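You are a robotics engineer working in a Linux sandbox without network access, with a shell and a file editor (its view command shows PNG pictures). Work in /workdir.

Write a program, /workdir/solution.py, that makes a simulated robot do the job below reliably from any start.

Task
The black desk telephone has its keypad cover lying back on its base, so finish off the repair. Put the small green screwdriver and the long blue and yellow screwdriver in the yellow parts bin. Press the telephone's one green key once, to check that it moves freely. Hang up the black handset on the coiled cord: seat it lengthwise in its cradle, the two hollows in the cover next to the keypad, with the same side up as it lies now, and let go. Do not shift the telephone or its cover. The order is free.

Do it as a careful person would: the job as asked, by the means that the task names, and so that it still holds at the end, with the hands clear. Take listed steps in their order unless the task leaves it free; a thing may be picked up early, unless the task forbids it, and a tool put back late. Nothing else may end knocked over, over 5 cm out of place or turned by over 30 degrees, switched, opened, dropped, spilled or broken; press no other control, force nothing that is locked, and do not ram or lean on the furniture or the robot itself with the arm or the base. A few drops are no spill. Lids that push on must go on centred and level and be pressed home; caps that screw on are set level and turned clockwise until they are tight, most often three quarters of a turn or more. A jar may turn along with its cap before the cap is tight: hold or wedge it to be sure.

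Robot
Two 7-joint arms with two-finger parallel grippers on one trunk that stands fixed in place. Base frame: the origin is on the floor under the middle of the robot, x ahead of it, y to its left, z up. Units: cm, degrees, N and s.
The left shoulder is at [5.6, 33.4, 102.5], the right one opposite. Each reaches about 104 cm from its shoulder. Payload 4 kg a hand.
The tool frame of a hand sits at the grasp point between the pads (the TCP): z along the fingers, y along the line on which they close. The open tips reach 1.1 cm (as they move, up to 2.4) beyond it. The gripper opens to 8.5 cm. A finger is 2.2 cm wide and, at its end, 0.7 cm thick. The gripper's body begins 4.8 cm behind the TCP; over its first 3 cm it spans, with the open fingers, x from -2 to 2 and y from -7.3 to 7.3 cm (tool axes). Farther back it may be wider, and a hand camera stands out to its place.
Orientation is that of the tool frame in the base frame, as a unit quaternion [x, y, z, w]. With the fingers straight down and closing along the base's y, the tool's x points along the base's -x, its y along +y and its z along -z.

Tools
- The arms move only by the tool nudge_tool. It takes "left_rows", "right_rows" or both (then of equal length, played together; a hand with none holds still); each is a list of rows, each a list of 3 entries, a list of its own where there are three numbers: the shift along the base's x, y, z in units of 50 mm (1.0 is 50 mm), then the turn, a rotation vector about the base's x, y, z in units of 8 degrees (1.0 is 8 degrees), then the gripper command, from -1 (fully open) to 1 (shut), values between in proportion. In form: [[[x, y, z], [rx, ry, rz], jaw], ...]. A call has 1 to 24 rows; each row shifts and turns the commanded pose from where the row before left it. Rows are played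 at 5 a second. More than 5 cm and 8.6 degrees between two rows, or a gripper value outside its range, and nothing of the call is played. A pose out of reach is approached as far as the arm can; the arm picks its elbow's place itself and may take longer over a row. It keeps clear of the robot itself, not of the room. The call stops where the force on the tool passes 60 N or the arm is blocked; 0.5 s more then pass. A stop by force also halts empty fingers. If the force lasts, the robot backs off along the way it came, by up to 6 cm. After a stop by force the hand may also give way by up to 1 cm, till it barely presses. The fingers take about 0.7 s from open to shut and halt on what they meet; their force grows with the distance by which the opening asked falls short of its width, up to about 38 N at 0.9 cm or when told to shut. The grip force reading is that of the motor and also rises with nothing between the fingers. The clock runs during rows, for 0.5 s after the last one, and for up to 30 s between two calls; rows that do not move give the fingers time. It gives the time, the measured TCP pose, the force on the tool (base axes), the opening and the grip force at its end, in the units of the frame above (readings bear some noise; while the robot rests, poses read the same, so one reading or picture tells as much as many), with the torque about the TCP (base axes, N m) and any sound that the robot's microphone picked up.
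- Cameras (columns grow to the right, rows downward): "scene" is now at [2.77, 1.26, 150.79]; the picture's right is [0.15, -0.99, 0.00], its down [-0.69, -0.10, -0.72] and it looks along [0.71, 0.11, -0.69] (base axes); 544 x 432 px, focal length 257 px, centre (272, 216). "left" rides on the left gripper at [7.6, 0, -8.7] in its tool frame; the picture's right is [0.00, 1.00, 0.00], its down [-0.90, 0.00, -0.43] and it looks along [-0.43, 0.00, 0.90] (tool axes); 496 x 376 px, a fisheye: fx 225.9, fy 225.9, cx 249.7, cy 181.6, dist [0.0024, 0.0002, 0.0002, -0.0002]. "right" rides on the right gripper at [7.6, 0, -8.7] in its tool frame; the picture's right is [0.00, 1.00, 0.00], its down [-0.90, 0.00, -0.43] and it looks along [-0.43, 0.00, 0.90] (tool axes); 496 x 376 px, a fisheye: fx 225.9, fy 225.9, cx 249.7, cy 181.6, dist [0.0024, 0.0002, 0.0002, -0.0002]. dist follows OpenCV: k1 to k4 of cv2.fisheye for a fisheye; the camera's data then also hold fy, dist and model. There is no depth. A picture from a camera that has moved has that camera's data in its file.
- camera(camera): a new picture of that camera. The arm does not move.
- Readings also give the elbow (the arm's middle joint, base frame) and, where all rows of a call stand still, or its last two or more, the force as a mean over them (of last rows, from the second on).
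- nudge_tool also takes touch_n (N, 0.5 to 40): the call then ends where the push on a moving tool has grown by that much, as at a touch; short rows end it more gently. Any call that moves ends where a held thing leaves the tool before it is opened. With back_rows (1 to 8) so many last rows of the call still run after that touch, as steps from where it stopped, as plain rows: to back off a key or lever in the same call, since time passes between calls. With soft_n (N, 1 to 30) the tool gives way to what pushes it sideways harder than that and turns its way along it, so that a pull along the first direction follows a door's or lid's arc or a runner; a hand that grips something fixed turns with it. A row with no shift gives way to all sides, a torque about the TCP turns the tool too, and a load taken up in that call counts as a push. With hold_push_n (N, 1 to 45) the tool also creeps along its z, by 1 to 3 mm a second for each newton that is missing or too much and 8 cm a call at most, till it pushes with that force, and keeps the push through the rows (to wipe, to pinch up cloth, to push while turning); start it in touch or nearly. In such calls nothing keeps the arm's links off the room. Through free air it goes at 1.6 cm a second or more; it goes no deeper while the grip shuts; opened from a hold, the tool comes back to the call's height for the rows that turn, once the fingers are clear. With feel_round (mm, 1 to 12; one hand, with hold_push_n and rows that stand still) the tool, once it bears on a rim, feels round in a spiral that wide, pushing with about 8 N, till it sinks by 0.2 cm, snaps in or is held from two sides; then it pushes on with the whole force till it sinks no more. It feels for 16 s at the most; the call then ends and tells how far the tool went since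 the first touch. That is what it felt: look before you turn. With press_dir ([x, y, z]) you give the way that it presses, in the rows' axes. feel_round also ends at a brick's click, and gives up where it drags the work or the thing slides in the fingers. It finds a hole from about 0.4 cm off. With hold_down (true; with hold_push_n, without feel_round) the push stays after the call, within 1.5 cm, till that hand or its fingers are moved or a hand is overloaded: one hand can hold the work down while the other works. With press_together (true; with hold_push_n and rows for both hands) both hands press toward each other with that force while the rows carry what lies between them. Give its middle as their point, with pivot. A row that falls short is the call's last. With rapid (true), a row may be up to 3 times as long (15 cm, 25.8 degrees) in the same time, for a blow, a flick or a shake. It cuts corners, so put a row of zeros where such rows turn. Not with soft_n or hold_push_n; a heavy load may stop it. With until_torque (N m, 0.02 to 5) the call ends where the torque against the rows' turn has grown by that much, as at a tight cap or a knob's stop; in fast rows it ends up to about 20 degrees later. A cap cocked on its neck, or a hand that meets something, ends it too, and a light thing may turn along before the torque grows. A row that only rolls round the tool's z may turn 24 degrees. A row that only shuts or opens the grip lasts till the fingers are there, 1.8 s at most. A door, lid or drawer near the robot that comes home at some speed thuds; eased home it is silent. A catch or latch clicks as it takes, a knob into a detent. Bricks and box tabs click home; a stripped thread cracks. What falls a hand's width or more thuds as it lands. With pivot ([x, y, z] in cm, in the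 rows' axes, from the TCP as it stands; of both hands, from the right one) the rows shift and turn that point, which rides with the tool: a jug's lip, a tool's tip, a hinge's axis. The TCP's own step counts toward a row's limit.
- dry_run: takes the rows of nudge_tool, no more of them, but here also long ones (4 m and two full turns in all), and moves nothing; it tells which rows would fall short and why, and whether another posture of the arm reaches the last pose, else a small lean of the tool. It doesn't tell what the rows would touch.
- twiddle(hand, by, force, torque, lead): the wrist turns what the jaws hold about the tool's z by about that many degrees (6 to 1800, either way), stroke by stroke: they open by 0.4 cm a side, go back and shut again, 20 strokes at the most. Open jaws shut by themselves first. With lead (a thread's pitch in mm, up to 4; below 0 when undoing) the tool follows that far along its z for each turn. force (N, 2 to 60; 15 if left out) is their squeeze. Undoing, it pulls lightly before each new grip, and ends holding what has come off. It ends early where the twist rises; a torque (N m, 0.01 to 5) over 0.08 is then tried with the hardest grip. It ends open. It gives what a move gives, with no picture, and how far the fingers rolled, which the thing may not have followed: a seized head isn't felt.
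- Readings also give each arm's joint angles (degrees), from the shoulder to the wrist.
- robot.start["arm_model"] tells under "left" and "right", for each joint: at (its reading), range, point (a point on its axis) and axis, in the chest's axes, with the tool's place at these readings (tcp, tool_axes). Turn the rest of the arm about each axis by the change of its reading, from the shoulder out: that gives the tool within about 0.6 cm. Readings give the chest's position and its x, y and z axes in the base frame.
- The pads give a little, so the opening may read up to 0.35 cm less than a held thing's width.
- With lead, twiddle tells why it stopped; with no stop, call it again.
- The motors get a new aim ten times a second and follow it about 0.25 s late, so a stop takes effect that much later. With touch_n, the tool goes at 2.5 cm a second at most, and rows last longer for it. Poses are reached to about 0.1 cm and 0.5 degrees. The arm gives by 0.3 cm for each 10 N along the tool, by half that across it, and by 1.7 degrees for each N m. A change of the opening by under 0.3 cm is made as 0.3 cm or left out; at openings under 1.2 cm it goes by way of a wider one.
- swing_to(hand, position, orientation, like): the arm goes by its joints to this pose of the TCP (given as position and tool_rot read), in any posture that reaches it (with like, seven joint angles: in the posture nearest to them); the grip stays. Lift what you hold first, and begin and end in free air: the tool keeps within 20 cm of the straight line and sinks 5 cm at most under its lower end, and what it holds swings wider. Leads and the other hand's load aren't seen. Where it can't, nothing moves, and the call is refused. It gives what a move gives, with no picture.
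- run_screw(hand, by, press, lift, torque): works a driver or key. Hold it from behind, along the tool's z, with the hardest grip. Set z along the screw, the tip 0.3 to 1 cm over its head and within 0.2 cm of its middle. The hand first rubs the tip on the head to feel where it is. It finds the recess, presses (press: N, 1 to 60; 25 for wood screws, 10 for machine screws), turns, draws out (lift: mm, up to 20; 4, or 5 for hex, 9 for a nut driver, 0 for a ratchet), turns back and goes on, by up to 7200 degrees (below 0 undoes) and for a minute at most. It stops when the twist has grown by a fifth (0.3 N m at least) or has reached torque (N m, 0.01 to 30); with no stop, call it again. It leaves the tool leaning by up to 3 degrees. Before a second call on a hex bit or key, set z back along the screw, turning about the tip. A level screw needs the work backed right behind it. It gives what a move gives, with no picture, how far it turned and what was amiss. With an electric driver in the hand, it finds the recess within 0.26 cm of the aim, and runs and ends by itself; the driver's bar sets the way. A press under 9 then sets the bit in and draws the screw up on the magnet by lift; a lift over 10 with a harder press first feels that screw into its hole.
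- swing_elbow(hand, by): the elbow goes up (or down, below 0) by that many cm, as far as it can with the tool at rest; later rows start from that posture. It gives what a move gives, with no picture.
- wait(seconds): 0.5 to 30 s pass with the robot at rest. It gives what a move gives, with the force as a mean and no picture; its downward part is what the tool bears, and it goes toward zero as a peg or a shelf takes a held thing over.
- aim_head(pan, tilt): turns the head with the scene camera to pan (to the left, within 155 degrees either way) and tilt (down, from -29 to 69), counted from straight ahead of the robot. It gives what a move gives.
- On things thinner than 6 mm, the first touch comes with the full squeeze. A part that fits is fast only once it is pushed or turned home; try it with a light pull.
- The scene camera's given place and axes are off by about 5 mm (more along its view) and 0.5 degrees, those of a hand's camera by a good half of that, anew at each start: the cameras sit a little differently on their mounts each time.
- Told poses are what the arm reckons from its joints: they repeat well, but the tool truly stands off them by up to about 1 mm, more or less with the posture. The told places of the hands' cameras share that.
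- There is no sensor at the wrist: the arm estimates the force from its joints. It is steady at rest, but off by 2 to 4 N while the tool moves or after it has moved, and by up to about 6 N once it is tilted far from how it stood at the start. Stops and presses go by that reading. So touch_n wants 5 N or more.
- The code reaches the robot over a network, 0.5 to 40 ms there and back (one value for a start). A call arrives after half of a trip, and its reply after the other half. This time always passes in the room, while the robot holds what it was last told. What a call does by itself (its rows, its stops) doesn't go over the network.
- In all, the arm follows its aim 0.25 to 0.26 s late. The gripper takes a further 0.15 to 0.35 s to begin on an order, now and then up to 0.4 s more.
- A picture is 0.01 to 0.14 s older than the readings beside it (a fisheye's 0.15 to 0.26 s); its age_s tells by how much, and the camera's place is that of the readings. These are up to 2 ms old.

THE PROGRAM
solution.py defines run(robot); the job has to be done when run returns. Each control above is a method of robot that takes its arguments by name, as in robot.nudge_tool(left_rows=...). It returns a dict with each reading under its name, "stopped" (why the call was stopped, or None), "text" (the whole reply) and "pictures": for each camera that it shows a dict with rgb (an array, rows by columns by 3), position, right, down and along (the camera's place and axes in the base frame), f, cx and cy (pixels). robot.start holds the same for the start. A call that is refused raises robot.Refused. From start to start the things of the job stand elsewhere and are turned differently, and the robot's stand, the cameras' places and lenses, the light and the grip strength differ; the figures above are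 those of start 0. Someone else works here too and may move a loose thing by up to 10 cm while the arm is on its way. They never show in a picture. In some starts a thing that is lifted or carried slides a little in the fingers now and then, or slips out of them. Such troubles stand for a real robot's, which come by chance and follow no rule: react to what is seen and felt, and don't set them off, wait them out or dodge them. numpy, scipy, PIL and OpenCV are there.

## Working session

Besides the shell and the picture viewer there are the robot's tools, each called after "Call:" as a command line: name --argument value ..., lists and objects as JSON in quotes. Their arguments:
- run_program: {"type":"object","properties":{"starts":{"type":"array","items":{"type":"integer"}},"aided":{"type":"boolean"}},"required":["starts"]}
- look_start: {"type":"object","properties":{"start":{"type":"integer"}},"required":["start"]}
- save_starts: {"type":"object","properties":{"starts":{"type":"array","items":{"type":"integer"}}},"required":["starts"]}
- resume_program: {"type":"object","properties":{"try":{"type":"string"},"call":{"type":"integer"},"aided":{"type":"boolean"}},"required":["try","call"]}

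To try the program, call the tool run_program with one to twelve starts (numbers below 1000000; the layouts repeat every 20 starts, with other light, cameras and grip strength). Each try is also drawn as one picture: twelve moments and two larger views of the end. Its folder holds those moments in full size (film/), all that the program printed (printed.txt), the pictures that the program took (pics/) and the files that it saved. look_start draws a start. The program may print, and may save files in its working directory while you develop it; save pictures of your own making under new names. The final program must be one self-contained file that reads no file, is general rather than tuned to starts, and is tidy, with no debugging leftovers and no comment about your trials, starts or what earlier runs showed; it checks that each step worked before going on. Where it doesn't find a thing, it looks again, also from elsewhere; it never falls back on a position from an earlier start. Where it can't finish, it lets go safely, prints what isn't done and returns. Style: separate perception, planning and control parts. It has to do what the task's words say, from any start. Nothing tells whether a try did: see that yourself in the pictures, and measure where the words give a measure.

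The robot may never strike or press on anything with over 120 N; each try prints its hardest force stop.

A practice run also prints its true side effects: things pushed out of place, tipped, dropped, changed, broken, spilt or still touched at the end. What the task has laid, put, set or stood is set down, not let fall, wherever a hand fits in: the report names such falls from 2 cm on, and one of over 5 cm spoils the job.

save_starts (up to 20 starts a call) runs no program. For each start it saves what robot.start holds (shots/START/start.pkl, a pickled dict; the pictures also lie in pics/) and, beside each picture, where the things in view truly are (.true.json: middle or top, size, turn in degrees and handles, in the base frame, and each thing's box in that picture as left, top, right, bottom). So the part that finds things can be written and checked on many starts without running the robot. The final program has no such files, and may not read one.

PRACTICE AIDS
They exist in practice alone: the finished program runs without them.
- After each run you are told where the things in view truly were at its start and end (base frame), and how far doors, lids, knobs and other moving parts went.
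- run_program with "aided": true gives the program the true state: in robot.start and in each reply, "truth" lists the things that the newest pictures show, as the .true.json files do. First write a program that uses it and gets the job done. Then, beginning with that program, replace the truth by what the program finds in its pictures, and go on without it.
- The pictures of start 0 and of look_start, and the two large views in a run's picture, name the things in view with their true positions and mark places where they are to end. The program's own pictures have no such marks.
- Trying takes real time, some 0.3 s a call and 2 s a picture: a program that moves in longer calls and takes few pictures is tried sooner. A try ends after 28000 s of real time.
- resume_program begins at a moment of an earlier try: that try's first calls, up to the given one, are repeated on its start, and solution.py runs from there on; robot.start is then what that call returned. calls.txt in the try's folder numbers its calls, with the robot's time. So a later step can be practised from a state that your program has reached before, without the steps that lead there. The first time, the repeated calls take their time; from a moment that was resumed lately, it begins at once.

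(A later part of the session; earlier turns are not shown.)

```bash
cd /workdir && cat src/d_planning.py
```

```text
# ======================================================================================
# Planning: pure geometry, from the poses of things to poses of the hands
# ======================================================================================

APPROACH = 8.0  # from this height a hand goes straight down onto the table
OVER_RIM = BIN.HEIGHT + 1.3  # and from this one into the bin
SWING_LEVEL = TABLE + 19.0  # empty hands travel above this
RELEASE_GAP = 1.6
DEEPEST_BITE = 1.5


def penalty(margin, wanted, least=0.0):
    """0 for an ample margin, rising to 1 at the least one and infinite below that."""
    return np.where(margin < least, np.inf, np.clip((wanted - margin) / (wanted - least), 0, None) ** 2)


def lowest(poses, points):
    return (poses[..., 2, :3] @ points.T).min(-1) + poses[..., 2, 3]


class Reach:
    """An arm's postures with the elbow at its highest."""
    UPPER_ARM, FOREARM, HAND, LONGEST = 42.08, 31.43, 30.95, 72.8

    def __init__(self, side, shoulder):
        self.side, self.shoulder = side, np.asarray(shoulder, float)

    def solve(self, tool):
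        """The joint angles as for a right arm, and the distance from shoulder to wrist."""
        wrist = origin(tool) - self.HAND * tool[..., :3, 2] - self.shoulder
        distance = norm(wrist, axis=-1)
        azimuth = np.degrees(np.arctan2(wrist[..., 1], wrist[..., 0]))
        bend = np.arccos(np.clip((distance ** 2 - self.UPPER_ARM ** 2 - self.FOREARM ** 2)
                                 / (2 * self.UPPER_ARM * self.FOREARM), -1, 1))
        lift = np.arccos(wrist[..., 2] / distance) - np.arctan2(
            self.FOREARM * np.sin(bend), self.UPPER_ARM + self.FOREARM * np.cos(bend))
        rest = turn("y", -np.degrees(lift + bend)) @ turn("z", -azimuth) @ tool @ turn("z", 180.0)
        wrist_angles = (-np.arctan2(rest[..., 1, 2], rest[..., 0, 2]), np.arccos(np.clip(rest[..., 2, 2], -1, 1)),
                        -np.arctan2(rest[..., 2, 1], -rest[..., 2, 0]))
        return np.degrees(np.stack([np.radians(azimuth), lift, 0 * lift, bend, *wrist_angles], -1)), distance

    def joints(self, tool):
        sign = 1 if self.side == "right" else -1
        return self.solve(tool)[0] * (sign, 1, sign, 1, sign, 1, sign)

    def strain(self, tool):
        """How near the poses are to the arm's limits; infinite beyond them."""
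        joints, distance = self.solve(tool)
        inward = joints[..., 0] * (1 if self.side == "right" else -1)
        return (penalty(self.LONGEST - distance, 2.0) + penalty(distance - 35.0, 5.0) + penalty(58.0 - inward, 8.0)
                + penalty(113.0 - joints[..., 5], 6.0) + penalty(joints[..., 5] - 20.0, 15.0)
                + penalty(100.0 - np.abs(joints[..., 4]), 20.0) + penalty(166.0 - np.abs(joints[..., 6]), 15.0))

    def strain_from_above(self, tool, height=APPROACH):
        return np.maximum(self.strain(tool), self.strain(shift(z=height) @ tool))

    def outward(self, point):
        return np.degrees(np.arctan2(point[1] - self.shoulder[1], point[0] - self.shoulder[0]))

    def raised(self, tool, level=SWING_LEVEL, points=hand_points(WIDE_OPEN)):
        """The pose above a tool pose at which the points clear a level, leaning as the reach calls for."""
        leans = np.arange(-20.0, 41.0, 2.0)
        frame = shift(*origin(tool)) @ turn("z", self.outward(origin(tool)))
        options = frame @ turn("y", -leans) @ inv(frame) @ tool
        options = shift(z=np.maximum(level - lowest(options, points), 0)) @ options
        excess = np.maximum(self.solve(options)[1] - self.LONGEST, 0)
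        return options[np.argmin(np.minimum(self.strain(options), 8.0) + excess + np.abs(leans) / 20)]

    def tilt_and_spin(self, tool):
        """An orientation as a tilt from the vertical and a spin that counts the wrist's winding."""
        across = np.cross((0, 0, -1), tool[:3, 2])
        tilt = across / max(norm(across), 1e-9) * np.arccos(np.clip(-tool[2, 2], -1, 1))
        spin = heading(Rotation.from_rotvec(-tilt).as_matrix() @ tool[:3, :3])
        wound = self.solve(tool)[0][[0, 4, 6]].sum()
        return np.r_[np.degrees(tilt), wound + wrapped(spin - wound)]

    def path(self, start, goal, step):
        """Poses on a straight line, eased at both ends and turning the way the wrist can go."""
        a, b = (np.r_[origin(pose), self.tilt_and_spin(pose)] for pose in (start, goal))
        if apart(start, goal)[1] < 20:
            b[6] = a[6] + wrapped(b[6] - a[6])
        strides = max(norm(b[:3] - a[:3]) / step, (norm(b[3:6] - a[3:6]) + abs(b[6] - a[6])) / 7.0)
        shares = np.linspace(0, 1, int(1.3 * strides) + 2)
        shares -= 0.3 * np.sin(2 * np.pi * shares) / (2 * np.pi)
        return np.array([twist(v[:6]) @ tool_pose((0, 0, 0), v[6]) for v in a + np.outer(shares, b - a)])


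class Obstacles:
    """What stands on the table: the known things as boxes, and the clutter; of the bin, it may be the inside."""

    def __init__(self, scene, *left_out, inside_bin=False, clutter_weight=1.0):
        self.firm, self.light = [], []
        for solid, pose in scene.poses.items():
            for low, high in () if solid in left_out else BIN.walls if solid is BIN and inside_bin else solid.boxes:
                box = (inv(pose @ shift(*np.add(low, high) / 2)), np.subtract(high, low) / 2)
                (self.light if isinstance(solid, Screwdriver) else self.firm).append(box)
        self.clutter, self.clutter_weight = scene.clutter, clutter_weight

    def gap(self, points, boxes=None):
        """The least distance to the boxes, for each set of points."""
        least = np.full(points.shape[:-2], np.inf)
        for frame, size in self.firm + self.light if boxes is None else boxes:
            beyond = np.abs(mapped(frame, points)) - size
            distance = norm(np.maximum(beyond, 0), axis=-1) + np.minimum(beyond.max(-1), 0)
            least = np.minimum(least, distance.min(-1))
        return least

    def cost(self, points):
        """Infinite where the points touch a firm thing; a screwdriver or the clutter may be brushed at a price.

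        That price grows with the height, for a tall thing is easily tipped.
        """
        price = self.clutter_weight * np.interp(points[..., 2] - TABLE, (1.5, 3.0), (0.15, 1.5))
        return (2 * penalty(self.gap(points, self.firm), 1.0, 0.1) + 4 * penalty(self.gap(points, self.light), 1.0, -1.5)
                + (price * penalty(self.clutter.gap(points), 1.2)).sum(-1))


# ---- looking and pressing ----


def plan_view(reaches, parked, target, obstacles, distance=30.0, swivel=0.0):
    """A hand and a pose, above the swing level, from which its camera looks steeply down at a point."""
    best = (np.inf, None, None)
    around, lean, roll = combinations(np.arange(-90, 91, 15), np.arange(10, 71, 5), np.arange(-30, 31, 10))
    for reach in reaches:
        cameras = tool_pose(target, reach.outward(target) + around, lean, roll) @ CAMERA_MOUNT
        cameras[:, :3, 3] = target - distance * cameras[:, :3, 2]
        tools = cameras @ inv(CAMERA_MOUNT)
        tools[:, 2, 3] += np.maximum(SWING_LEVEL - lowest(tools, hand_points(WIDE_OPEN)), 0)
        sight_lines = np.linspace(target + (0, 0, 1), origin(tools @ CAMERA_MOUNT), 12, axis=1)
        slant = np.degrees(np.arccos(np.clip(-cameras[:, 2, 2], -1, 1)))
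        cost = (reach.strain(tools) + (slant / 25) ** 2 + np.abs(around - swivel) / 45 + np.abs(roll) / 100
                + np.clip(3.0 - obstacles.gap(sight_lines), 0, 6) + 0.6 * (reach.side in parked))
        if cost.min() < best[0]:
            best = (cost.min(), reach.side, tools[np.argmin(cost)])
    return best[1:]


def plan_search(scene, solid):
    """Spots to look at for a thing: where it was last seen, then from there outward over the bench."""
    fixed = [origin(scene.poses[thing])[:2] for thing in (PHONE, BIN) if thing in scene.poses]
    middle = np.mean(fixed, 0) if fixed else np.array(WORK_AREA[:2])
    spots = [middle + offset for offset in itertools.product((0, 17, -17), repeat=2)]
    if solid in scene.poses:
        last = middle_of(solid, scene.poses[solid])[:2]
        spots = [last] + sorted(spots, key=lambda spot: norm(spot - last))
    return [np.r_[spot, TABLE] for spot in spots]


def plan_press(phone, reaches, obstacles):
    """A hand and its pose, in the green key's frame, with one corner of the shut fingertips on that key."""
    yaw, lean, roll = combinations(np.arange(0, 360, 15), (20, -20), (20, -20))
    tools = tool_pose((0, 0, 0), yaw, lean, roll)
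    tips = np.stack(combinations(np.linspace(-1.1, 1.1, 15), np.linspace(-0.75, 0.75, 11), finger_reach(0)), -1)
    tips = mapped(tools, tips)
    corner = tips[np.arange(len(tools)), tips[..., 2].argmin(1)]
    tools, tips = shift(*-corner.T) @ tools, tips - corner[:, None]

    # The rest of the fingertips must stay above the cover and well above the other keys.
    keys = PHONE.KEYS - (*PHONE.KEYS[0, :2], 0, 0)
    beyond = (np.abs(tips[..., None, :2] - keys[:, :2]) - keys[:, 2:] / 2).max(-1)
    over_cover = np.where(beyond[..., 0] > 0, tips[..., 2], np.inf).min(1)
    over_keys = np.where(beyond[..., 1:].min(-1) < 0.3, tips[..., 2], np.inf).min(1)
    cost = penalty(over_cover, 0.35, 0.1) + 2 * penalty(over_keys, 2.5 * PHONE.KEY_TRAVEL, PHONE.KEY_TRAVEL)

    placed = phone @ PHONE.GREEN_KEY @ tools
    cost += obstacles.cost(mapped(placed, hand_points(0.0)))
    costs = np.array([cost + reach.strain_from_above(placed) + reach.solve(placed)[1] / 100 for reach in reaches])
    hand, best = np.unravel_index(np.argmin(costs), costs.shape)
    return (reaches[hand].side, tools[best]) if np.isfinite(costs.min()) else (None, None)


# ---- taking ----


def lowered(tools, opening, floor, most):
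    """The poses moved along the fingers till the hand meets the floor at this opening, but no further than most."""
    room = (lowest(tools, hand_points(opening)) - floor) / -tools[..., 2, 2]
    return tools @ shift(z=np.minimum(room, most))


def entering(tools, width, opening, floor):
    """The poses at which fingers at this opening come as far down as they can of what they will when shut."""
    return lowered(tools, opening, floor, finger_reach(width) - finger_reach(opening))


def higher_pad(tools, opening):
    """How far down the higher of the two pads comes."""
    corners = mapped(tools, mirrored(finger_outline(opening)[:1]))[..., 2]
    return np.maximum(corners[..., :2].min(-1), corners[..., 2:].min(-1))


@dataclass
class Grasp:
    """A way to take a thing; hold is the thing's pose in the tool's frame once the fingers are shut on width."""
    side: str
    tool: np.ndarray
    opening: float
    width: float
    floor: float
    hold: np.ndarray
    style: tuple
    cost: float

    @property
    def on_shaft(self):
        return self.width < 1.0

    def entering(self, opening):
        return entering(self.tool, self.width, opening, self.floor)


# Pairs of how far the hand stands off the thing's middle, and the gap at the nearer pad.
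PLAIN_FIT = [(0.0, 0.7)]
WIDE_FITS = [(0.0, 1.3), (0.0, 0.8)]
TIGHT_FITS = PLAIN_FIT + [(0.0, 0.4)] + [(off * sign, 0.45) for off in (0.6, 1.2, 1.8, 2.4, 3.0) for sign in (1, -1)]


def plan_grasps(shape, pose, reaches, obstacles, fits, rolls=(0, 4, -4, 8, -8, 14, -14), rise=APPROACH):
    """The best grasp of each style (hand, place on the thing, camera's side, lean)."""
    best, floor = {}, origin(pose)[2] - shape.rest_height
    flip, lean, roll = combinations((0, 180), np.arange(-42, 43, 6), rolls)
    along = turn("z", heading(pose))
    tilted = along @ turn("x", roll) @ turn("z", flip) @ tool_pose((0, 0, 0), 0, lean)
    for (grip, width), (off, slack) in itertools.product(shape.grips.items(), fits):
        opening = width + 2 * (abs(off) + slack)
        if opening > WIDE_OPEN:
            continue
        pushed = shift(*(off * along[:3, 1])) @ pose
        spot = origin(pushed @ shift(grip))
        tips_on_spot = shift(*spot) @ tilted @ shift(z=-finger_reach(width))
        tools = lowered(tips_on_spot, width + 0.6, floor, DEEPEST_BITE)
        entries = entering(tools, width, opening, floor)
        bite = (inv(tips_on_spot) @ tools)[:, 2, 3] + 0.6 * np.abs(np.tan(np.radians(lean)))
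        cost = (3 * penalty(bite, 1.2, 0.1) + penalty(spot[2] - higher_pad(entries, opening), 0.2, -0.4)
                + 0.27 * abs(grip - next(iter(shape.grips))) / shape.width + 0.4 * (lean / 30) ** 2 + 0.1 * (roll / 10) ** 2
                + 5 * penalty(width, 1.5) + 0.4 * abs(off) + (fits[0][1] - slack))
        strains = [reach.strain_from_above(tools, rise) for reach in reaches]
        usable = np.isfinite(cost + np.min(strains, 0))
        closing = np.linspace(opening, width, 1 + int(opening - width))
        cost[usable] += np.max([obstacles.cost(mapped(entering(tools[usable], width, gap, floor), hand_points(gap)))
                                for gap in closing], 0)
        for reach, strain in zip(reaches, strains):
            for k in np.flatnonzero(np.isfinite(cost + strain)):
                style = (reach.side, grip, int(flip[k]), int(lean[k]))
                if style not in best or cost[k] + strain[k] < best[style].cost:
                    best[style] = Grasp(reach.side, tools[k], opening, width, floor, inv(tools[k]) @ pushed,
                                        style, cost[k] + strain[k])
    return list(best.values())


def plan_taking(scene, shape, reaches):
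    """The grasps for a thing where it lies now."""
    pose = scene.poses[shape]
    if scene.in_bin(shape):
        walls = Obstacles(scene, shape, inside_bin=True)
        return plan_grasps(shape, pose, reaches, walls, TIGHT_FITS[:6], np.arange(-24, 25, 2), OVER_RIM)
    if shape is HANDSET:
        # The fingertips stay above the small things around the handset.
        return plan_grasps(shape, pose, reaches, Obstacles(scene, shape, clutter_weight=0.0), WIDE_FITS, (0,))
    return plan_grasps(shape, pose, reaches, Obstacles(scene, shape), TIGHT_FITS)


def plan_drag(scene, shape, grasp, reach):
    """Where to draw a screwdriver that lies under something or is only held by its shaft; None if it can be lifted."""
    obstacles, radii = Obstacles(scene, shape), shape.rod[:, 3]
    rod = mapped(grasp.tool @ grasp.hold, shape.rod[:, :3])
    overhung = (scene.clutter.gap(rod + (0, 0, 2.5)) < np.minimum(radii + 0.2, 1.0)).any()
    if scene.in_bin(shape) or not (overhung or grasp.on_shaft):
        return None
    offsets = plane_grid(shift(z=0.3), 6.0, 0.5).reshape(-1, 3)
    rods, tools = rod + offsets[:, None], shift(*offsets.T) @ grasp.tool
    room = np.minimum(scene.clutter.gap(rods + (0, 0, 1.5)), obstacles.gap(rods[..., None, :])) - radii
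    hand = mapped(tools, hand_points(grasp.width + RELEASE_GAP))
    cost = (2 * penalty(room, 1.0 + 1.5 * radii, -1.5).sum(1) + obstacles.cost(hand) + reach.strain_from_above(tools)
            + 0.1 * norm(offsets, axis=1))
    return tools[np.argmin(cost)]


def choose_grasp(grasps, onward_cost):
    """The grasp that is cheapest together with what follows it, and that total."""
    best, least = None, np.inf
    for grasp in sorted(grasps, key=lambda grasp: grasp.cost):
        if grasp.cost < least and (total := grasp.cost + onward_cost(grasp)) < least:
            best, least = grasp, total
    return best, least


# ---- carrying and laying down ----


def plan_carry(reach, start, goal, points, obstacles):
    """The lowest way from start to goal on which the points of hand and load pass over everything."""
    for level in TABLE + np.arange(Clutter.HEIGHT + 1.0, OVER_RIM + 3.0, 0.5):
        ends = [pose if lowest(pose, points) > level else reach.raised(pose, level, points) for pose in (start, goal)]
        poses = reach.path(*ends, 2.5)
        poses[:, 2, 3] += np.maximum(level - lowest(poses, points), 0)
        if obstacles.gap(mapped(poses, points)).min() > 1.0:
            break
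    return poses


def laid_down(shape, grasp, yaw, roll, floor):
    """Poses of a held screwdriver and of the tool, as low over a floor as the opening hand allows, and costs."""
    upright = grasp.hold @ turn("x", np.degrees(np.arctan2(grasp.hold[2, 1], -grasp.hold[2, 2])))
    things = shape.lying(0, 0, yaw, floor) @ turn("x", roll)
    tools = things @ inv(upright)
    hand = np.vstack([hand_points(grasp.width), hand_points(grasp.width + RELEASE_GAP)])
    drop = np.maximum(floor + 0.15 - lowest(tools, hand), 0.1)
    return shift(z=drop) @ things, shift(z=drop) @ tools, penalty(1.3 - drop, 1.1) + 0.2 * (roll / 20) ** 2


@dataclass
class Placement:
    """Where the tool lets go of a thing, where that then lies, and from where the tool comes down."""
    cost: float = np.inf
    tool: np.ndarray = None
    thing: np.ndarray = None
    above: np.ndarray = None


def plan_into_bin(scene, shape, grasp, reach, near=None):
    """The best placement in the bin, clear of its walls and, as far as may be, of the other screwdriver."""
    bin_pose, other = scene.poses[BIN], GREEN if shape is BLUE else BLUE
    yaw, roll = combinations(np.arange(0, 360, 4), np.arange(-30, 31, 5))
    things, tools, cost = laid_down(shape, grasp, yaw, roll, BIN.FLOOR)
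    rod, hand = shape.rod, hand_points(grasp.width + RELEASE_GAP)
    radius = np.r_[rod[:, 3], np.zeros(len(hand))]
    x, y, z = np.moveaxis(np.concatenate([mapped(things, rod[:, :3]), mapped(tools, hand)], 1), -1, 0)

    # The range of shifts in the bin's frame that keep the screwdriver and the hand off the walls.
    inside, wall = z < OVER_RIM, BIN.INNER_X + 0.02 * z - radius
    left, right = np.where(inside, -wall - x, -np.inf).max(1), np.where(inside, wall - x, np.inf).min(1)
    behind_front = inside & ((z < BIN.FRONT_HEIGHT + 1.0) | (np.abs(x + (left + right)[:, None] / 2) > 4.0))
    front = np.where(behind_front, radius - BIN.INNER_Y - y, -np.inf).max(1)
    back = np.where(inside, np.where(radius > 0, BIN.INNER_Y - radius, BIN.LEDGE_Y) - y, np.inf).min(1)
    spare_x, spare_y = np.minimum((right - left) / 2, 1.2), np.minimum((back - front) / 2, 1.2)
    cost = cost + 3 * penalty(spare_x, 1.0, 0.2) + 3 * penalty(spare_y, 0.9, 0.2)

    k, share_x, share_y = combinations(np.flatnonzero(np.isfinite(cost)), (0, 0.5, 1), (0, 0.5, 1))
    if not len(k):
        return Placement()
    spots = shift((left + spare_x)[k] + share_x * (right - left - 2 * spare_x)[k],
                  (front + spare_y)[k] + share_y * (back - front - 2 * spare_y)[k])
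    things, tools = bin_pose @ spots @ things[k], bin_pose @ spots @ tools[k]
    cost = cost[k] + reach.strain_from_above(tools, OVER_RIM)
    if scene.in_bin(other):
        fingertips = mirrored(finger_outline(grasp.width + RELEASE_GAP)[1:2])
        low = np.concatenate([mapped(things, rod[:, :3]), mapped(tools, fingertips)], 1)
        centres, radii = mapped(scene.poses[other], other.rod[:, :3]), other.rod[:, 3]
        gaps = norm(low[:, :, None, :2] - centres[:, :2], axis=-1).min(1) - radii
        cost += (3 * (0.3 + radii) * penalty(gaps, 1.8, -1.5)).max(1)
    elif shape is GREEN:
        # The long screwdriver will need the middle of the bin.
        off_middle = norm((mapped(things, rod[:, :3]) - origin(bin_pose))[..., :2], axis=-1) - rod[:, 3]
        cost += 1.5 * penalty(off_middle.min(1), 4.5, -1.0)
    if near is not None:
        cost += 0.03 * norm(origin(tools) - origin(near), axis=1) + 0.6 * rotation_of(inv(near) @ tools).magnitude()
    best = np.argmin(cost)

    # On its way in, the screwdriver has to pass the ledge of the back wall.
    overhang = (mapped(inv(bin_pose) @ things[best], rod[:, :3])[:, 1] + rod[:, 3]).max() - BIN.LEDGE_Y
    sidestep = shift(*(-max(overhang + 0.7, 0.0) * bin_pose[:3, 1]))
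    return Placement(cost[best], tools[best], things[best], sidestep @ shift(z=OVER_RIM) @ tools[best])


def plan_onto_table(scene, shape, grasp, reach, onward_cost):
    """The best placement on the bare table near the bin, counting what it costs to go on from there."""
    obstacles, anchor = Obstacles(scene), origin(scene.poses[BIN]) * (1, 1, 0)
    yaw, roll = combinations(np.arange(0, 360, 15), (0, 10, -10, 20, -20))
    things, tools, cost = laid_down(shape, grasp, yaw, roll, TABLE)
    spots = plane_grid(shift(*anchor[:2]), 36.0, 2.0).reshape(-1, 3)
    spots = spots[(scene.clutter.room(spots) > 1.0) & scene.over_table(spots)]
    spot, k = combinations(np.arange(len(spots)), np.flatnonzero(np.isfinite(cost)))
    things, tools = shift(*spots[spot].T) @ things[k], shift(*spots[spot].T) @ tools[k]
    handles, shafts = mapped(things, shape.body[::4, :3]), mapped(things, shape.shaft[::4, :3])
    cost = (cost[k] + reach.strain_from_above(tools) + 0.02 * norm(spots[spot] - anchor, axis=1)
            + penalty((scene.clutter.room(handles) * scene.over_table(handles)).min(1), 4.0, 2.0)
            + penalty(scene.clutter.room(shafts).min(1), 1.5, 0.2))
    best = Placement()
    for way in np.unique(yaw):
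        options = np.flatnonzero((yaw[k] == way) & np.isfinite(cost))
        if not len(options):
            continue
        points = np.concatenate([mapped(things[options], shape.edges),
                                 mapped(tools[options], hand_points(grasp.width + RELEASE_GAP))], 1)
        totals = cost[options] + obstacles.cost(points) + 2 * penalty(obstacles.gap(points), 3.0, 1.0)
        option, total = options[np.argmin(totals)], totals.min()
        lying = shape.lying(*origin(things[option])[:2], way)
        if total < best.cost and (total := total + onward_cost(lying)) < best.cost:
            best = Placement(total, tools[option], lying, shift(z=APPROACH) @ tools[option])
    return best


def plan_onto_cradle(grasp, reach, phone, obstacles):
    """The handset's placement; its cord's end has to swing round on the side away from the keys."""
    thing = phone @ PHONE.CRADLE
    tool = thing @ inv(grasp.hold)
    spin = reach.tilt_and_spin(tool)[3] - reach.tilt_and_spin(grasp.tool)[3]
    proper_spin = heading(PHONE.CRADLE) - heading(inv(phone) @ grasp.tool @ grasp.hold)
    hand = mapped(tool, hand_points(grasp.width + RELEASE_GAP))
    cost = reach.strain_from_above(tool) + obstacles.cost(hand) + 10.0 * (abs(spin - proper_spin) > 180.0)
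    return Placement(cost, tool, thing, shift(z=APPROACH) @ tool)
```

```bash
cd /workdir && cat src/e_control.py; sed -n 286,303p src/c_perception.py
```

```text
# ======================================================================================
# Control: the moves of the arms
# ======================================================================================

TOUCH = 10.0


class Setback(Exception):
    """A step did not work out."""


class Arm:
    """One arm; aim is the pose that it was last told, from which its next rows count."""

    def __init__(self, robot, side, readings):
        self.robot, self.side, self.readings = robot, side, readings
        joints = readings["arm_model"][side]["point"]
        shoulder = np.array([*joints[0][:2], joints[1][2]]) @ readings["chest axes"] + readings["chest position"]
        self.reach = Reach(side, shoulder)
        self.home = tool_pose(shoulder + (20.0, -7.0 * np.sign(shoulder[1]), 15.5), 0.0)
        self.aim, self.jaw = self.pose, -1.0
        self.mount_error, self.calibrated = np.eye(4), False
        self.clicks = 0

    def read(self, name):
        return np.array(self.readings[f"{self.side}_{name}"])

    @property
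    def pose(self):
        return rigid(self.read("position"), Rotation.from_quat(self.read("tool_rot")))

    @property
    def width(self):
        return float(self.read("grip_width"))

    @property
    def parked(self):
        return within(self.pose, self.home, 2.0, 2.0)

    def call(self, control, **arguments):
        """Runs a control and keeps its readings; returns why it was stopped, if it was."""
        try:
            self.readings.update(getattr(self.robot, control)(**arguments))
        except self.robot.Refused as refusal:
            raise Setback(f"the {self.side} arm refused a move: {refusal}") from refusal
        self.clicks += self.readings["text"].count("click")
        return self.readings["stopped"]

    def look(self):
        self.call("wait", seconds=0.5)
        view = View(self.robot.camera(camera=self.side)["pictures"][self.side], self.mount_error)
        return view.without([mapped(self.pose, piece) for piece in hand_pieces(self.width)])

    def play(self, rows, **options):
        return self.call("nudge_tool", **{f"{self.side}_rows": rows}, **options)

    def follow(self, poses, **options):
        """Plays the rows from the aim through these poses; returns whether they all ran."""
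        rows = [[list((origin(b) - origin(a)) / 5.0), list(rotation_of(b @ inv(a)).as_rotvec(degrees=True) / 8.0),
                 self.jaw] for a, b in zip([self.aim, *poses], poses)]
        ran = not any(self.play(rows[first:first + 24], **options) for first in range(0, len(rows), 24))
        self.aim = poses[-1] if ran else self.pose
        if "left the tool" in (self.readings["stopped"] or ""):
            raise Setback("it slipped out of the fingers")
        return ran

    def reaches(self, poses, **options):
        """Follows the poses; returns whether the tool arrived at the last."""
        if not self.follow(poses, **options):
            return False
        if not within(self.pose, self.aim, 0.5, 2.5):
            self.call("wait", seconds=1.0)
        arrived = within(self.pose, self.aim, 0.8, 3.0)
        if not arrived:
            self.aim = self.pose
        return arrived

    def travel(self, poses):
        """Follows the poses through free air, keeping the elbow up."""
        for first in range(0, len(poses), 18):
            if not self.reaches(poses[first:first + 18]):
                raise Setback(f"the {self.side} arm did not get through: {self.readings['stopped'] or 'out of reach'}")
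            if len(poses) > 9 and abs(self.read("joint angles")[2]) > 20.0:
                self.call("swing_elbow", hand=self.side, by=15.0)

    def glide(self, goal, step=2.5):
        if not within(self.aim, goal, 0.02, 0.1):
            self.travel(self.reach.path(self.aim, goal, step)[1:])

    def head_for(self, goal, step, **options):
        """Goes straight toward a goal as far as it can; returns whether it arrived."""
        return within(self.aim, goal, 0.02, 0.1) or self.reaches(self.reach.path(self.aim, goal, step)[1:], **options)

    def feel_toward(self, goal):
        """Moves slowly, ending at a touch; returns how far the goal is still off."""
        self.head_for(goal, 0.5, touch_n=TOUCH)
        return apart(self.pose, goal)[0]

    def press(self, pose, direction, depths, most):
        """Steps to depths along a direction, up to a push of most newtons or just past a click; returns the latter."""
        clicks, resting = self.clicks, self.read("wrist_force")
        for depth in depths:
            clicked = self.clicks > clicks
            ran = self.follow([shift(*(depth * direction)) @ pose] * 3)
            if clicked or not ran or (resting - self.read("wrist_force")) @ direction > most:
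                break
        return self.clicks > clicks

    def swing(self, goal):
        """Takes the empty hand through free air to a pose, into the posture with the elbow high."""
        stopped = self.call("swing_to", hand=self.side, position=list(origin(goal)),
                            orientation=list(rotation_of(goal).as_quat()), like=list(self.reach.joints(goal)))
        self.aim = self.pose
        if stopped:
            raise Setback(f"the {self.side} arm was stopped: {stopped}")

    def set_opening(self, opening):
        jaw = float(np.clip(1.0 - 2.0 * opening / WIDE_OPEN, -1.0, 1.0))
        if jaw != self.jaw:
            self.jaw = jaw
            self.play([[[0, 0, 0], [0, 0, 0], jaw]] * 3)

    def withdraw(self):
        """Takes the empty hand straight up as far as it reaches, on to the swing level, and opens it there."""
        rises = np.arange(SWING_LEVEL - lowest(self.aim, hand_points(WIDE_OPEN)), 0.5, -1.0)
        if len(rises):
            possible = np.isfinite(self.reach.strain(shift(z=rises) @ self.aim)) | (rises < APPROACH)
            self.head_for(shift(z=rises[possible][0]) @ self.aim, 1.5)
            if not self.head_for(self.reach.raised(self.aim), 3.5):
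                self.draw_in()
        self.set_opening(WIDE_OPEN)

    def draw_in(self):
        """Takes the hand straight back to its place by the shoulder, without turning it."""
        self.head_for(rigid(origin(self.home), rotation_of(self.aim)), 3.5)

    def park(self):
        if not self.parked:
            self.withdraw()
            self.swing(self.home)


@dataclass
class Load:
    """A thing in a hand."""
    arm: Arm
    shape: Shape
    grasp: Grasp

    @property
    def pose(self):
        return self.arm.pose @ self.grasp.hold

    @property
    def points(self):
        return np.vstack([hand_points(self.grasp.width), mapped(self.grasp.hold, self.shape.edges)])

    @property
    def gripped(self):
        return self.arm.width > 0.4 * self.grasp.width


    this, other = (end_evidence(view, shape, way) - outline_weight * unevenness(view, shape, way) for way, _ in ways)
    lead = np.clip(this - other, -1.0, 1.0)
    if earlier is not None:
        unmoved = norm(middle_of(shape, pose) - middle_of(shape, earlier)) < 2.0
        lead += (certainty if unmoved else 0.3) * (pose[:3, 0] @ earlier[:3, 0])
    return *ways[int(lead < 0)], min(abs(lead), 3.0)


def on_shaft(view, shape, pose):
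    """A screwdriver's pose, turned about its handle till the shaft lies on a thin line; None if there is no line."""
    level, radius = np.uint8(200 * view.rgb.mean(-1).clip(0, 1.25)), shape.shaft[0, 3]
    background = cv2.medianBlur(level, 2 * int(3 * radius / view.pixel_size(shape, pose)) + 3)
    poses = pose @ shape.middle @ turn("z", np.arange(-12.0, 12.1, 0.5)) @ inv(shape.middle)
    strip = mapped(poses, np.stack(combinations(shape.shaft[:, 0], np.linspace(-radius, radius, 5), 0.0), -1))
    contrast = view.sample(cv2.absdiff(level, background) * ~view.blocked, strip).reshape(len(poses), -1, 5)
    scores = np.sqrt(contrast.mean(-1)).mean(-1) ** 2
    return poses[scores.argmax()] if scores.max() > max(2 * np.median(scores), 6.0) else None
```

```bash
cd /workdir && cat src/f_job.py
```

```text
# ======================================================================================
# The job
# ======================================================================================

ROUNDS = 3
TRIES = 4
HANDOVER_COST = 3.0  # of laying a screwdriver down on its way to the bin and taking it anew


class Job:
    def __init__(self, robot):
        self.robot, readings = robot, dict(robot.start)
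        self.arms = {side: Arm(robot, side, readings) for side in ("left", "right")}
        self.reaches = [arm.reach for arm in self.arms.values()]
        self.scene = Scene()
        self.load = None
        self.failed_grasps = []
        self.laid_in_bin, self.seen_in_bin = set(), set()
        self.key_pressed = self.hung_up = False

    # ---- looking ----

    def bring(self, side, pose):
        """Swings one hand to a pose above the bench, with the other one parked."""
        for arm in self.arms.values():
            if arm.side != side:
                arm.park()
        arm = self.arms[side]
        arm.withdraw()
        if not within(arm.pose, pose, 1.0, 1.0):
            arm.swing(pose)
        return arm

    def look_at(self, target, solid, reaches=None, **wishes):
        """Points a hand's camera at a spot, past all but the thing looked for; returns the arm and its picture."""
        parked = [arm.side for arm in self.arms.values() if arm.parked]
        obstacles = Obstacles(self.scene, solid, inside_bin=self.scene.over_bin(target))
        side, pose = plan_view(reaches or self.reaches, parked, target, obstacles, **wishes)
        if side is None:
            raise Setback("no hand can look there")
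        arm = self.bring(side, pose)
        return arm, arm.look()

    def survey(self):
        """Gets the arms out of the head camera's way, finds the large things with it and readies the hands' cameras."""
        for arm in self.arms.values():
            arm.draw_in()
            arm.park()
        pan, tilt = self.robot.start["head pan, tilt"]
        for aside in (0, 20, -20):
            if aside:
                self.arms["left"].call("aim_head", pan=pan + aside, tilt=tilt)
            view = View(self.robot.camera(camera="scene")["pictures"]["scene"])
            if all([solid in self.scene.poses or self.scene.locate(view, solid) for solid in (PHONE, BIN, HANDSET)]):
                break
        self.require(PHONE)
        for arm in self.arms.values():
            self.calibrate(arm)

    def find(self, solid):
        """Has a hand's camera look at a thing from close by, searching the bench if need be."""
        for spot in plan_search(self.scene, solid):
            for _ in range(2):
                try:
                    _, view = self.look_at(spot, solid)
                except Setback:
                    break
                shows = self.scene.locate(view, solid)
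                self.scene.take_in(view, solid)
                if not shows:
                    break
                looked_at, spot = spot, plan_search(self.scene, solid)[0]
                if norm(spot - looked_at) < 8.0:
                    return
        raise Setback(f"the {solid.name} is not to be seen")

    def require(self, *solids):
        for solid in solids:
            if solid not in self.scene.poses:
                self.find(solid)

    def measure_keypad(self, arm, view):
        mount_errors = self.scene.measure_keypad(arm.side, view)
        for side, mount_error in (mount_errors or {}).items():
            self.arms[side].mount_error = mount_error
        return mount_errors is not None

    def calibrate(self, arm):
        """Looks at the keypad from several sides, which tells how the hand's camera sits on its mount."""
        if arm.calibrated:
            return
        views = []
        for swivel, distance in ((-60.0, 25.0), (60.0, 25.0), (0.0, 36.0)):
            keypad = origin(self.scene.poses[PHONE] @ PHONE.KEYPAD)
            views.append(self.look_at(keypad, PHONE, [arm.reach], distance=distance, swivel=swivel)[1])
            arm.calibrated |= self.measure_keypad(arm, views[-1])
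        self.scene.map_clutter(*(view.remounted(arm.mount_error) for view in views))

    # ---- taking and carrying ----

    def grasps(self, shape):
        grasps = plan_taking(self.scene, shape, self.reaches)
        for grasp in grasps:
            grasp.cost += 0.5 * sum(within(grasp.tool, failed, 0.7, 10.0) for failed in self.failed_grasps)
        return grasps

    def refine(self, arm, shape, grasp):
        """The same style of grasp by a new picture, or None if the thing is no longer there."""
        before, view = self.scene.poses[shape], arm.look()
        if not self.scene.locate(view, shape) or not within(self.scene.poses[shape], before, 2.5, 15.0):
            return None
        self.scene.locate(view, BIN)
        self.scene.map_clutter(view)
        return min((new for new in self.grasps(shape) if new.style[:3] == grasp.style[:3]),
                   key=lambda new: new.cost + abs(new.style[3] - grasp.style[3]), default=None)

    def hover_over(self, shape, onward_cost):
        """Brings a hand straight above a thing; returns the grasp, or None if it has to be planned anew."""
        self.find(shape)
        grasp, _ = choose_grasp(self.grasps(shape), onward_cost)
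        if grasp is None:
            raise Setback(f"no hand can take the {shape.name} where it lies")
        arm = self.arms[grasp.side]
        self.calibrate(arm)
        self.bring(arm.side, arm.reach.raised(grasp.tool))
        for _ in range(2):
            if (grasp := self.refine(arm, shape, grasp)) is None:
                return None
            arm.set_opening(grasp.opening)
            arm.glide(shift(z=OVER_RIM if self.scene.in_bin(shape) else APPROACH) @ grasp.tool)
        return grasp

    def close_on(self, shape, grasp):
        """Goes down around a thing and shuts the fingers; returns whether they hold it."""
        arm, expected = self.arms[grasp.side], self.scene.poses[shape]
        if arm.feel_toward(grasp.entering(grasp.opening)) > 0.45:
            self.failed_grasps.append(grasp.tool)
            return False
        seen, fit = refit_lying(arm.look(), shape, expected)
        if not grasp.on_shaft and (fit < 0.45 or apart(seen, expected)[0] > 1.3):
            self.failed_grasps.append(grasp.tool)
            return False
        for opening in np.arange(grasp.opening - 1.2, grasp.width + 1.4, -1.2):
            arm.glide(min(arm.aim, grasp.entering(opening), key=lambda pose: -origin(pose)[2]))
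            arm.set_opening(opening)
            arm.glide(grasp.entering(opening))
        arm.glide(grasp.tool)
        arm.set_opening(0.0)
        if abs(arm.width - grasp.width) < min(0.5, 0.6 * grasp.width):
            return True
        self.failed_grasps.append(grasp.tool)
        arm.set_opening(grasp.opening)
        return False

    def pick_up(self, shape, onward_cost):
        for _ in range(TRIES):
            grasp = self.hover_over(shape, onward_cost)
            if grasp is None or not self.close_on(shape, grasp):
                continue
            arm, lift = self.arms[grasp.side], 3.0 if self.scene.in_bin(shape) else APPROACH
            in_the_open = None if shape is HANDSET else plan_drag(self.scene, shape, grasp, arm.reach)
            self.load = Load(arm, shape, grasp)
            del self.scene.poses[shape]
            if in_the_open is None:
                arm.glide(shift(z=lift) @ grasp.tool, 1.5)
                self.look_at_load()
                return
            arm.feel_toward(in_the_open)
            self.let_go()
        raise Setback(f"the fingers did not get hold of the {shape.name}")

    def look_at_load(self):
        """Sees how the thing now sits in the fingers; returns the picture without it."""
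        load = self.load
        view = load.arm.look()
        behind = self.scene.pieces(PHONE) if load.shape is HANDSET else []
        pose, fit = fit_held(view.without(behind), load.shape, load.pose, load.grasp.style[1])
        if not load.gripped or fit < 0.25:
            raise Setback(f"the {load.shape.name} is not in the fingers as it was taken")
        if fit > 0.55:
            load.grasp.hold = inv(load.arm.pose) @ pose
        return view.without(pieces_of(load.shape, load.pose))

    def carry(self, goal):
        arm = self.load.arm
        poses = plan_carry(arm.reach, arm.aim, goal, self.load.points, Obstacles(self.scene))
        arm.glide(poses[0], 2.0)
        arm.travel(poses[1:])
        arm.glide(goal, 2.0)

    def let_go(self):
        load, self.load = self.load, None
        self.scene.lay(load.shape, load.pose)
        load.arm.set_opening(load.grasp.width + RELEASE_GAP)
        load.arm.withdraw()

    def lay_on_table(self, tool):
        self.carry(shift(z=APPROACH) @ tool)
        self.load.arm.feel_toward(tool)
        self.let_go()

    def recover(self):
        """After a setback: a thing still in the hand goes back to where it was taken, and the hands go up."""
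        if (load := self.load) is not None:
            load.arm.call("wait", seconds=1.0)
            self.failed_grasps.append(load.grasp.tool)
            with contextlib.suppress(Setback):
                if load.gripped:
                    self.lay_on_table(load.grasp.tool)
            with contextlib.suppress(Setback):
                if self.load is not None and load.gripped:
                    load.arm.feel_toward(shift(z=TABLE - lowest(load.arm.aim, load.points)) @ load.arm.aim)
            if self.load is not None:
                self.let_go()
        for arm in self.arms.values():
            arm.withdraw()

    # ---- the key ----

    def press_key(self):
        self.require(PHONE)
        side, on_key = plan_press(self.scene.poses[PHONE], self.reaches, Obstacles(self.scene, PHONE))
        if side is None:
            raise Setback("the green key is out of reach")
        arm = self.arms[side]
        self.calibrate(arm)

        def over_key(height):
            return self.scene.poses[PHONE] @ PHONE.GREEN_KEY @ shift(z=height) @ on_key

        self.bring(side, arm.reach.raised(over_key(0.0)))
        arm.glide(over_key(5.0))
        if not (arm.calibrated and self.measure_keypad(arm, arm.look())):
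            raise Setback("the keypad does not show from close by")
        arm.set_opening(0.0)
        arm.glide(over_key(0.6), 1.5)
        inward = origin(over_key(-1.0)) - origin(over_key(0.0))
        self.key_pressed = arm.press(over_key(0.0), inward, np.arange(-0.15, 1.0, 0.15), 8.0)
        arm.withdraw()
        if not self.key_pressed:
            raise Setback("the green key did not click")

    # ---- the screwdrivers ----

    def into_bin(self, shape, grasp, near=None):
        return plan_into_bin(self.scene, shape, grasp, self.arms[grasp.side].reach, near)

    def lower_into_bin(self, dearest):
        """Returns whether the screwdriver was laid in the bin; if not, it is still in the hand."""
        load, arm = self.load, self.load.arm
        plan = self.into_bin(load.shape, load.grasp)
        if plan.cost > dearest:
            return False
        self.carry(plan.above)
        for attempt in range(TRIES):
            if not self.scene.locate(self.look_at_load(), BIN):
                return False
            before, plan = plan, self.into_bin(load.shape, load.grasp, plan.tool)
            if plan.cost > dearest + 1.5:
                return False
            self.carry(plan.above)
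            if not within(plan.tool, before.tool, 3.0, 15.0):
                continue
            past_ledge = shift(z=APPROACH - OVER_RIM) @ plan.above
            if (all(arm.feel_toward(pose) < 0.5 for pose in (past_ledge, shift(z=APPROACH) @ plan.tool))
                    and arm.feel_toward(plan.tool) < 1.4 + 0.5 * attempt):
                self.let_go()
                return True
            arm.glide(shift(z=max(origin(past_ledge)[2] - origin(arm.aim)[2], 0.0)) @ arm.aim, 1.0)
            arm.glide(past_ledge, 1.0)
            arm.glide(plan.above, 1.0)
        return False

    def hand_over(self):
        """Lays the screwdriver on the table in such a way that a new grasp gets it into the bin."""
        load, obstacles, costs = self.load, Obstacles(self.scene), {}

        def to_bin(grasp):
            if grasp.style not in costs:
                costs[grasp.style] = self.into_bin(load.shape, grasp).cost
            return costs[grasp.style]

        def onward_cost(lying):
            return choose_grasp(plan_grasps(load.shape, lying, self.reaches, obstacles, PLAIN_FIT), to_bin)[1]

        plan = plan_onto_table(self.scene, load.shape, load.grasp, load.arm.reach, onward_cost)
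        if plan.tool is None:
            raise Setback(f"there is no room to lay the {load.shape.name} down")
        self.lay_on_table(plan.tool)

    def lay_anew(self, shape):
        """Takes up a screwdriver that has dropped into the bin and lays it down properly."""
        self.pick_up(shape, lambda grasp: 0.0)
        self.load.arm.feel_toward(self.load.grasp.tool)
        self.let_go()

    def check_bin(self):
        for _ in range(2):
            _, view = self.look_at(origin(self.scene.poses[BIN]), BIN, distance=36.0)
            if self.scene.locate(view, BIN):
                self.scene.take_in(view, BIN)
                self.seen_in_bin = self.scene.look_into_bin(view)
                self.laid_in_bin &= self.seen_in_bin
                return
            self.find(BIN)
        raise Setback("the inside of the bin is not to be seen")

    def stowed(self, shape):
        return shape in self.laid_in_bin & self.seen_in_bin

    def stow(self, shape):
        self.require(PHONE, BIN)
        for dearest in HANDOVER_COST + np.arange(TRIES + 1):
            self.check_bin()
            if self.stowed(shape):
                return
            if shape in self.seen_in_bin:
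                self.lay_anew(shape)
            else:
                self.pick_up(shape, lambda grasp, most=dearest: min(self.into_bin(shape, grasp).cost, most))
                if not self.lower_into_bin(dearest + 0.5):
                    self.hand_over()
                    continue
            self.laid_in_bin.add(shape)
        raise Setback(f"the {shape.name} does not go into the bin")

    # ---- the handset ----

    def onto_cradle(self, grasp):
        reach = self.arms[grasp.side].reach
        return plan_onto_cradle(grasp, reach, self.scene.poses[PHONE], Obstacles(self.scene, HANDSET, clutter_weight=0.0))

    def seat_handset(self, tool):
        """Sets the handset down and loosens the grip; if the hook is not down then, it is gripped again."""
        arm, clicks = self.load.arm, self.load.arm.clicks
        if arm.feel_toward(shift(z=2.0) @ tool) > 0.3:
            return False
        arm.press(tool, np.array((0.0, 0.0, -1.0)), np.arange(-1.6, 1.3, 0.2), 6.0)
        if origin(arm.pose)[2] > origin(tool)[2] + 0.5:
            return False
        arm.set_opening(self.load.grasp.width + RELEASE_GAP)
        hook_down = (arm.clicks - clicks) % 2 == 1
        if not hook_down:
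            arm.set_opening(0.0)
        return hook_down

    def hang_up(self):
        self.require(PHONE)
        self.pick_up(HANDSET, lambda grasp: self.onto_cradle(grasp).cost)
        load, arm = self.load, self.load.arm
        for _ in range(TRIES):
            # Beside the telephone the handset stands out against the table, and the keypad shows.
            beside = shift(*(-11.0 * self.scene.poses[PHONE][:3, 0]))
            self.carry(beside @ self.onto_cradle(load.grasp).above)
            self.measure_keypad(arm, self.look_at_load())
            plan = self.onto_cradle(load.grasp)
            self.carry(plan.above)
            if self.seat_handset(plan.tool):
                self.let_go()
                self.scene.poses[HANDSET] = plan.thing
                return self.check_cradle()
            arm.glide(plan.above, 1.5)
        raise Setback("the handset did not settle on the hook")

    def check_cradle(self):
        for swivel in (0.0, 45.0, -45.0):
            keypad = origin(self.scene.poses[PHONE] @ PHONE.KEYPAD)
            _, view = self.look_at(keypad, PHONE, distance=28.0, swivel=swivel)
            if shows_hung_up(view, self.scene.poses[PHONE]):
                self.hung_up = True
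                return
        raise Setback("the handset does not show in the cradle")

    # ---- all of it ----

    def open_steps(self):
        steps = (("press the green key", self.key_pressed, self.press_key),
                 ("put the green screwdriver in the bin", self.stowed(GREEN), lambda: self.stow(GREEN)),
                 ("put the blue screwdriver in the bin", self.stowed(BLUE), lambda: self.stow(BLUE)),
                 ("hang up the handset", self.hung_up, self.hang_up))
        return {name: step for name, done, step in steps if not done}

    def attempt(self, name, step):
        """Returns whether a step ran through; after a setback the hands are empty and clear again."""
        try:
            step()
            return True
        except Setback as setback:
            print(f"Could not {name}: {setback}")
            with contextlib.suppress(Setback):
                self.recover()
            return False

    def work(self):
        self.attempt("survey the bench", self.survey)
        for _ in range(ROUNDS):
            for name, step in self.open_steps().items():
                any(self.attempt(name, step) for _ in range(3))
        for arm in self.arms.values():
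            self.attempt("park an arm", arm.park)
        print("Not done: " + "; ".join(self.open_steps()) if self.open_steps() else "Done.")


def run(robot):
    Job(robot).work()
```

```bash
cd /workdir && cat dev/build.sh dev/hooks.py dev/log.sh dev/brief.sh dev/ed.py dev/expc.py; ls runs | tail -30
```

```text
#!/bin/bash
cd /workdir
if [ "$1" = final ]; then cat src/[a-f]_*.py > solution.py; else cat src/[a-f]_*.py dev/hooks.py > solution.py; fi
python -c "import ast,sys; ast.parse(open('solution.py').read())" && python -c "import solution" && wc -l solution.py


# ---- development logging (not part of the final file) ----
import time as _time, traceback as _tb, functools as _ft
_depth = [0]
_log = []
def _p(*a):
    if not _log: _log.append(open("log.txt", "w"))
    print("  " * _depth[0] + " ".join(str(x) for x in a), file=_log[0], flush=True)
def _ps(p):
    if p is None: return "None"
    return "(%.2f %.2f %.2f|yaw %.1f pitch %.1f)" % (*origin(p), heading(p), -np.degrees(np.arcsin(np.clip(p[2, 0], -1, 1))))
def _fmt(x):
    if isinstance(x, np.ndarray) and x.shape == (4, 4): return _ps(x)
    if isinstance(x, np.ndarray): return str(np.round(x, 1).tolist()) if x.size < 8 else "array%s" % (x.shape,)
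    if isinstance(x, Grasp): return "Grasp%s open %.1f cost %.2f tool %s" % (x.style, x.opening, x.cost, _ps(x.tool))
    if isinstance(x, Placement): return "Placement(%.2f tool %s thing %s)" % (x.cost, _ps(x.tool), _ps(x.thing))
    if hasattr(x, "name"): return x.name
    if isinstance(x, Arm): return x.side
    if isinstance(x, tuple): return "(" + ", ".join(_fmt(y) for y in x) + ")"
    if isinstance(x, (float, np.floating)): return "%.2f" % x
    if isinstance(x, (bool, np.bool_, int, str, type(None))): return str(x)
    return type(x).__name__
def _trace(cls, name):
    f = getattr(cls, name)
    @_ft.wraps(f)
    def g(self, *a, **k):
        _p(">", name, *[_fmt(x) for x in a]); _depth[0] += 1
        try:
            r = f(self, *a, **k)
        except Setback as e:
            _depth[0] -= 1; _p("! %s: %s" % (name, e)); raise
        _depth[0] -= 1
        if r is not None: _p("<", name, _fmt(r))
        return r
    setattr(cls, name, g)
for _n, _f in list(vars(Job).items()):
    if callable(_f) and _n not in ("__init__", "stowed", "grasps", "into_bin", "onto_cradle", "open_steps", "attempt", "work", "require", "bring", "look_at"):
        _trace(Job, _n)
_trace(Arm, "press"); _trace(Arm, "feel_toward")
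_locate = Scene.locate
def _loc(self, view, solid, *a, **k):
    r = _locate(self, view, solid, *a, **k)
    _p("  locate", solid.name, _ps(self.poses[solid]) if r else None); return r
Scene.locate = _loc
_mk = Scene.measure_keypad
def _mkp(self, side, view):
    r = _mk(self, side, view)
    if r: _p("  phone", _ps(self.poses[PHONE]), "keys", len(self.sightings[-1][2]), {s: np.round(np.r_[origin(m), rotation_of(m).as_rotvec(degrees=True)], 2).tolist() for s, m in r.items()})
    return r
Scene.measure_keypad = _mkp
_lib = Scene.look_into_bin
def _libp(self, view):
    r = _lib(self, view); _p("  in bin", [s.name for s in r]); return r
Scene.look_into_bin = _libp
def _wrap_fn(name, show):
    f = globals()[name]
    def g(*a, **k):
        t = _time.process_time(); r = f(*a, **k); _p("  %s [%.1fs]" % (name, _time.process_time() - t), show(r, a)); return r
    globals()[name] = g
_wrap_fn("fit_held", lambda r, a: "told %s fitted %s rel %s fit %.2f" % (_ps(a[2]), _ps(r[0]), _ps(inv(a[2]) @ r[0]), r[1]))
_wrap_fn("plan_onto_table", lambda r, a: _fmt(r))
_lower = Job.into_bin
def _ib(self, shape, grasp, near=None):
    r = _lower(self, shape, grasp, near)
    if self.load is not None and grasp is self.load.grasp: _p("  into_bin", _fmt(r))
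    return r
Job.into_bin = _ib

class _Spy:
    def __init__(self, robot):
        self._r, self._n, self._pic = robot, 0, 0
        self.start, self.Refused = robot.start, robot.Refused
    def __getattr__(self, name):
        f = getattr(self._r, name)
        def g(**k):
            self._n += 1
            r = f(**k)
            side = k.get("hand") or ("left" if "left_rows" in k else "right" if "right_rows" in k else None)
            s = "#%d %s" % (self._n, name)
            if name == "camera": s += " " + k["camera"]
            if side:
                rows = k.get(side + "_rows")
                s += " %s t=%.0f" % (side[0].upper(), r["clock"]) + (" rows %d" % len(rows) if rows else "")
                s += " at %s F %s w %.2f" % (np.round(r[side + "_position"], 2).tolist(), np.round(r[side + "_wrist_force"], 1).tolist(), r[side + "_grip_width"])
                s += " j3 %.0f" % r[side + "_joint angles"][2]
            if r.get("stopped"): s += " STOPPED " + str(r["stopped"])[11:75]
            heard = [l for l in r.get("text", "").splitlines() if "heard" in l]
            if heard: s += " " + " ".join(heard)
            if side and r[side + "_grip_width"] < 5 and r.get("truth"):
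                tool = rigid(r[side + "_position"], Rotation.from_quat(r[side + "_tool_rot"]))
                for t in r["truth"]:
                    if t["name"] in ("blue screwdriver", "green screwdriver", "telephone handset") and norm(np.subtract(t["centre"], origin(tool))) < 12:
                        s += " | %s %s span %.1f" % (t["name"][:5], np.round(mapped(inv(tool), [t["centre"]])[0], 1).tolist(), np.ptp(t["foot_top_z"]))
            if name != "wait" or heard: _p(s)
            return r
        return g

_run = run
def run(robot):
    t = _time.process_time()
    try:
        _run(_Spy(robot))
    except Exception:
        print(_tb.format_exc())
    print("cpu %.0f s" % (_time.process_time() - t))
#!/bin/bash
# log.sh run [from to width]: the log without routine lines
f=/workdir/runs/$1/log.txt; [ -f $f ] || f=$(ls /workdir/runs/$1/*/log.txt 2>/dev/null | head -1); [ -f "$f" ] || f=/workdir/runs/$1/printed.txt
grep -v "locate .* None\|< feel\|> feel\|< look_at\|> look_at\|< measure\|> measure\|> refine\|> calibrate\|> close_on\|> hover\|> let_go\|camera [lr]" $f | sed 's/^ *//; s/nudge_tool/nt/; s/ screwdriver//g' | cut -c1-${4:-170} | sed -n "${2:-1},${3:-400}p"
#!/bin/bash
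# brief.sh RUNPREFIX: grasps, setbacks and detours of each start of a run
for d in /workdir/runs/$1_start*; do echo "== $(basename $d) $(grep -c . $d/log.txt) lines: $(grep -h 'hover_over Grasp' $d/log.txt | sed "s/.*Grasp//; s/ tool.*//; s/'//g; s/ //g; s/open/o/; s/cost/ c/" | tr '\n' ' ')"; grep -n "! \|> lay_anew\|close_on False\|hover_over$\|STOPPED\|fit 0\.[0-7]\|fit -" $d/log.txt | sed 's/: */: /' | cut -c1-${2:-150}; done
def edit(path, *pairs):
    s=open('/workdir/src/'+path).read()
    for a,b in pairs:
        assert s.count(a)==1,(path,a,s.count(a))
        s=s.replace(a,b)
    open('/workdir/src/'+path,'w').write(s)
def between(path,a,b,new):
    s=open('/workdir/src/'+path).read(); i=s.index(a); j=s.index(b,i); open('/workdir/src/'+path,'w').write(s[:i]+new+s[j:])

VARIANT = __V__
def run(robot):
    r = dict(robot.start)
    arm = Arm.__new__(Arm); arm.robot, arm.side, arm.readings = robot, "left", r
    arm.reach = Reach("left", (5.6, 33.4, 102.5)); arm.mount_error = np.eye(4); arm.clicks = 0
    arm.aim, arm.jaw = arm.pose, 1.0
    phone = shift(57.97, -12.79, 75) @ turn("z", -45)
    lying = HANDSET.lying(40.81, 6.95, -104.2); start = arm.pose; hold = inv(start) @ lying
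    lift, height, level = VARIANT
    arm.glide(shift(z=lift) @ start, 1.5); arm.look()
    goal = shift(*(-11.0 * phone[:3, 0])) @ shift(z=height - 2.8) @ phone @ PHONE.CRADLE @ inv(hold)
    U = np.eye(4)
    if level: U[:3, :3] = (inv(start) @ tool_pose((0, 0, 0), heading(start)))[:3, :3]
    poses = arm.reach.path(arm.aim @ U, goal @ U, 2.5) @ inv(U)
    print(np.round(arm.reach.strain(poses), 1))
    for k in range(1, len(poses), 9):
        arm.travel(poses[k:k + 9]); robot.camera(camera="scene"); arm.look()
015_start1
016_start1
017_start20
017_start21
017_start23
017_start25
018_start20
019_start20
019_start24
019_start30
019_start39
020_start22
020_start26
020_start27
020_start28
020_start30
020_start44
021_start29
021_start31
021_start32
021_start33
021_start34
021_start35
021_start36
021_start37
021_start38
021_start40
021_start41
021_start47
022_start37
```

```bash
cd /workdir && dev/build.sh
```

```text
1960 solution.py
```

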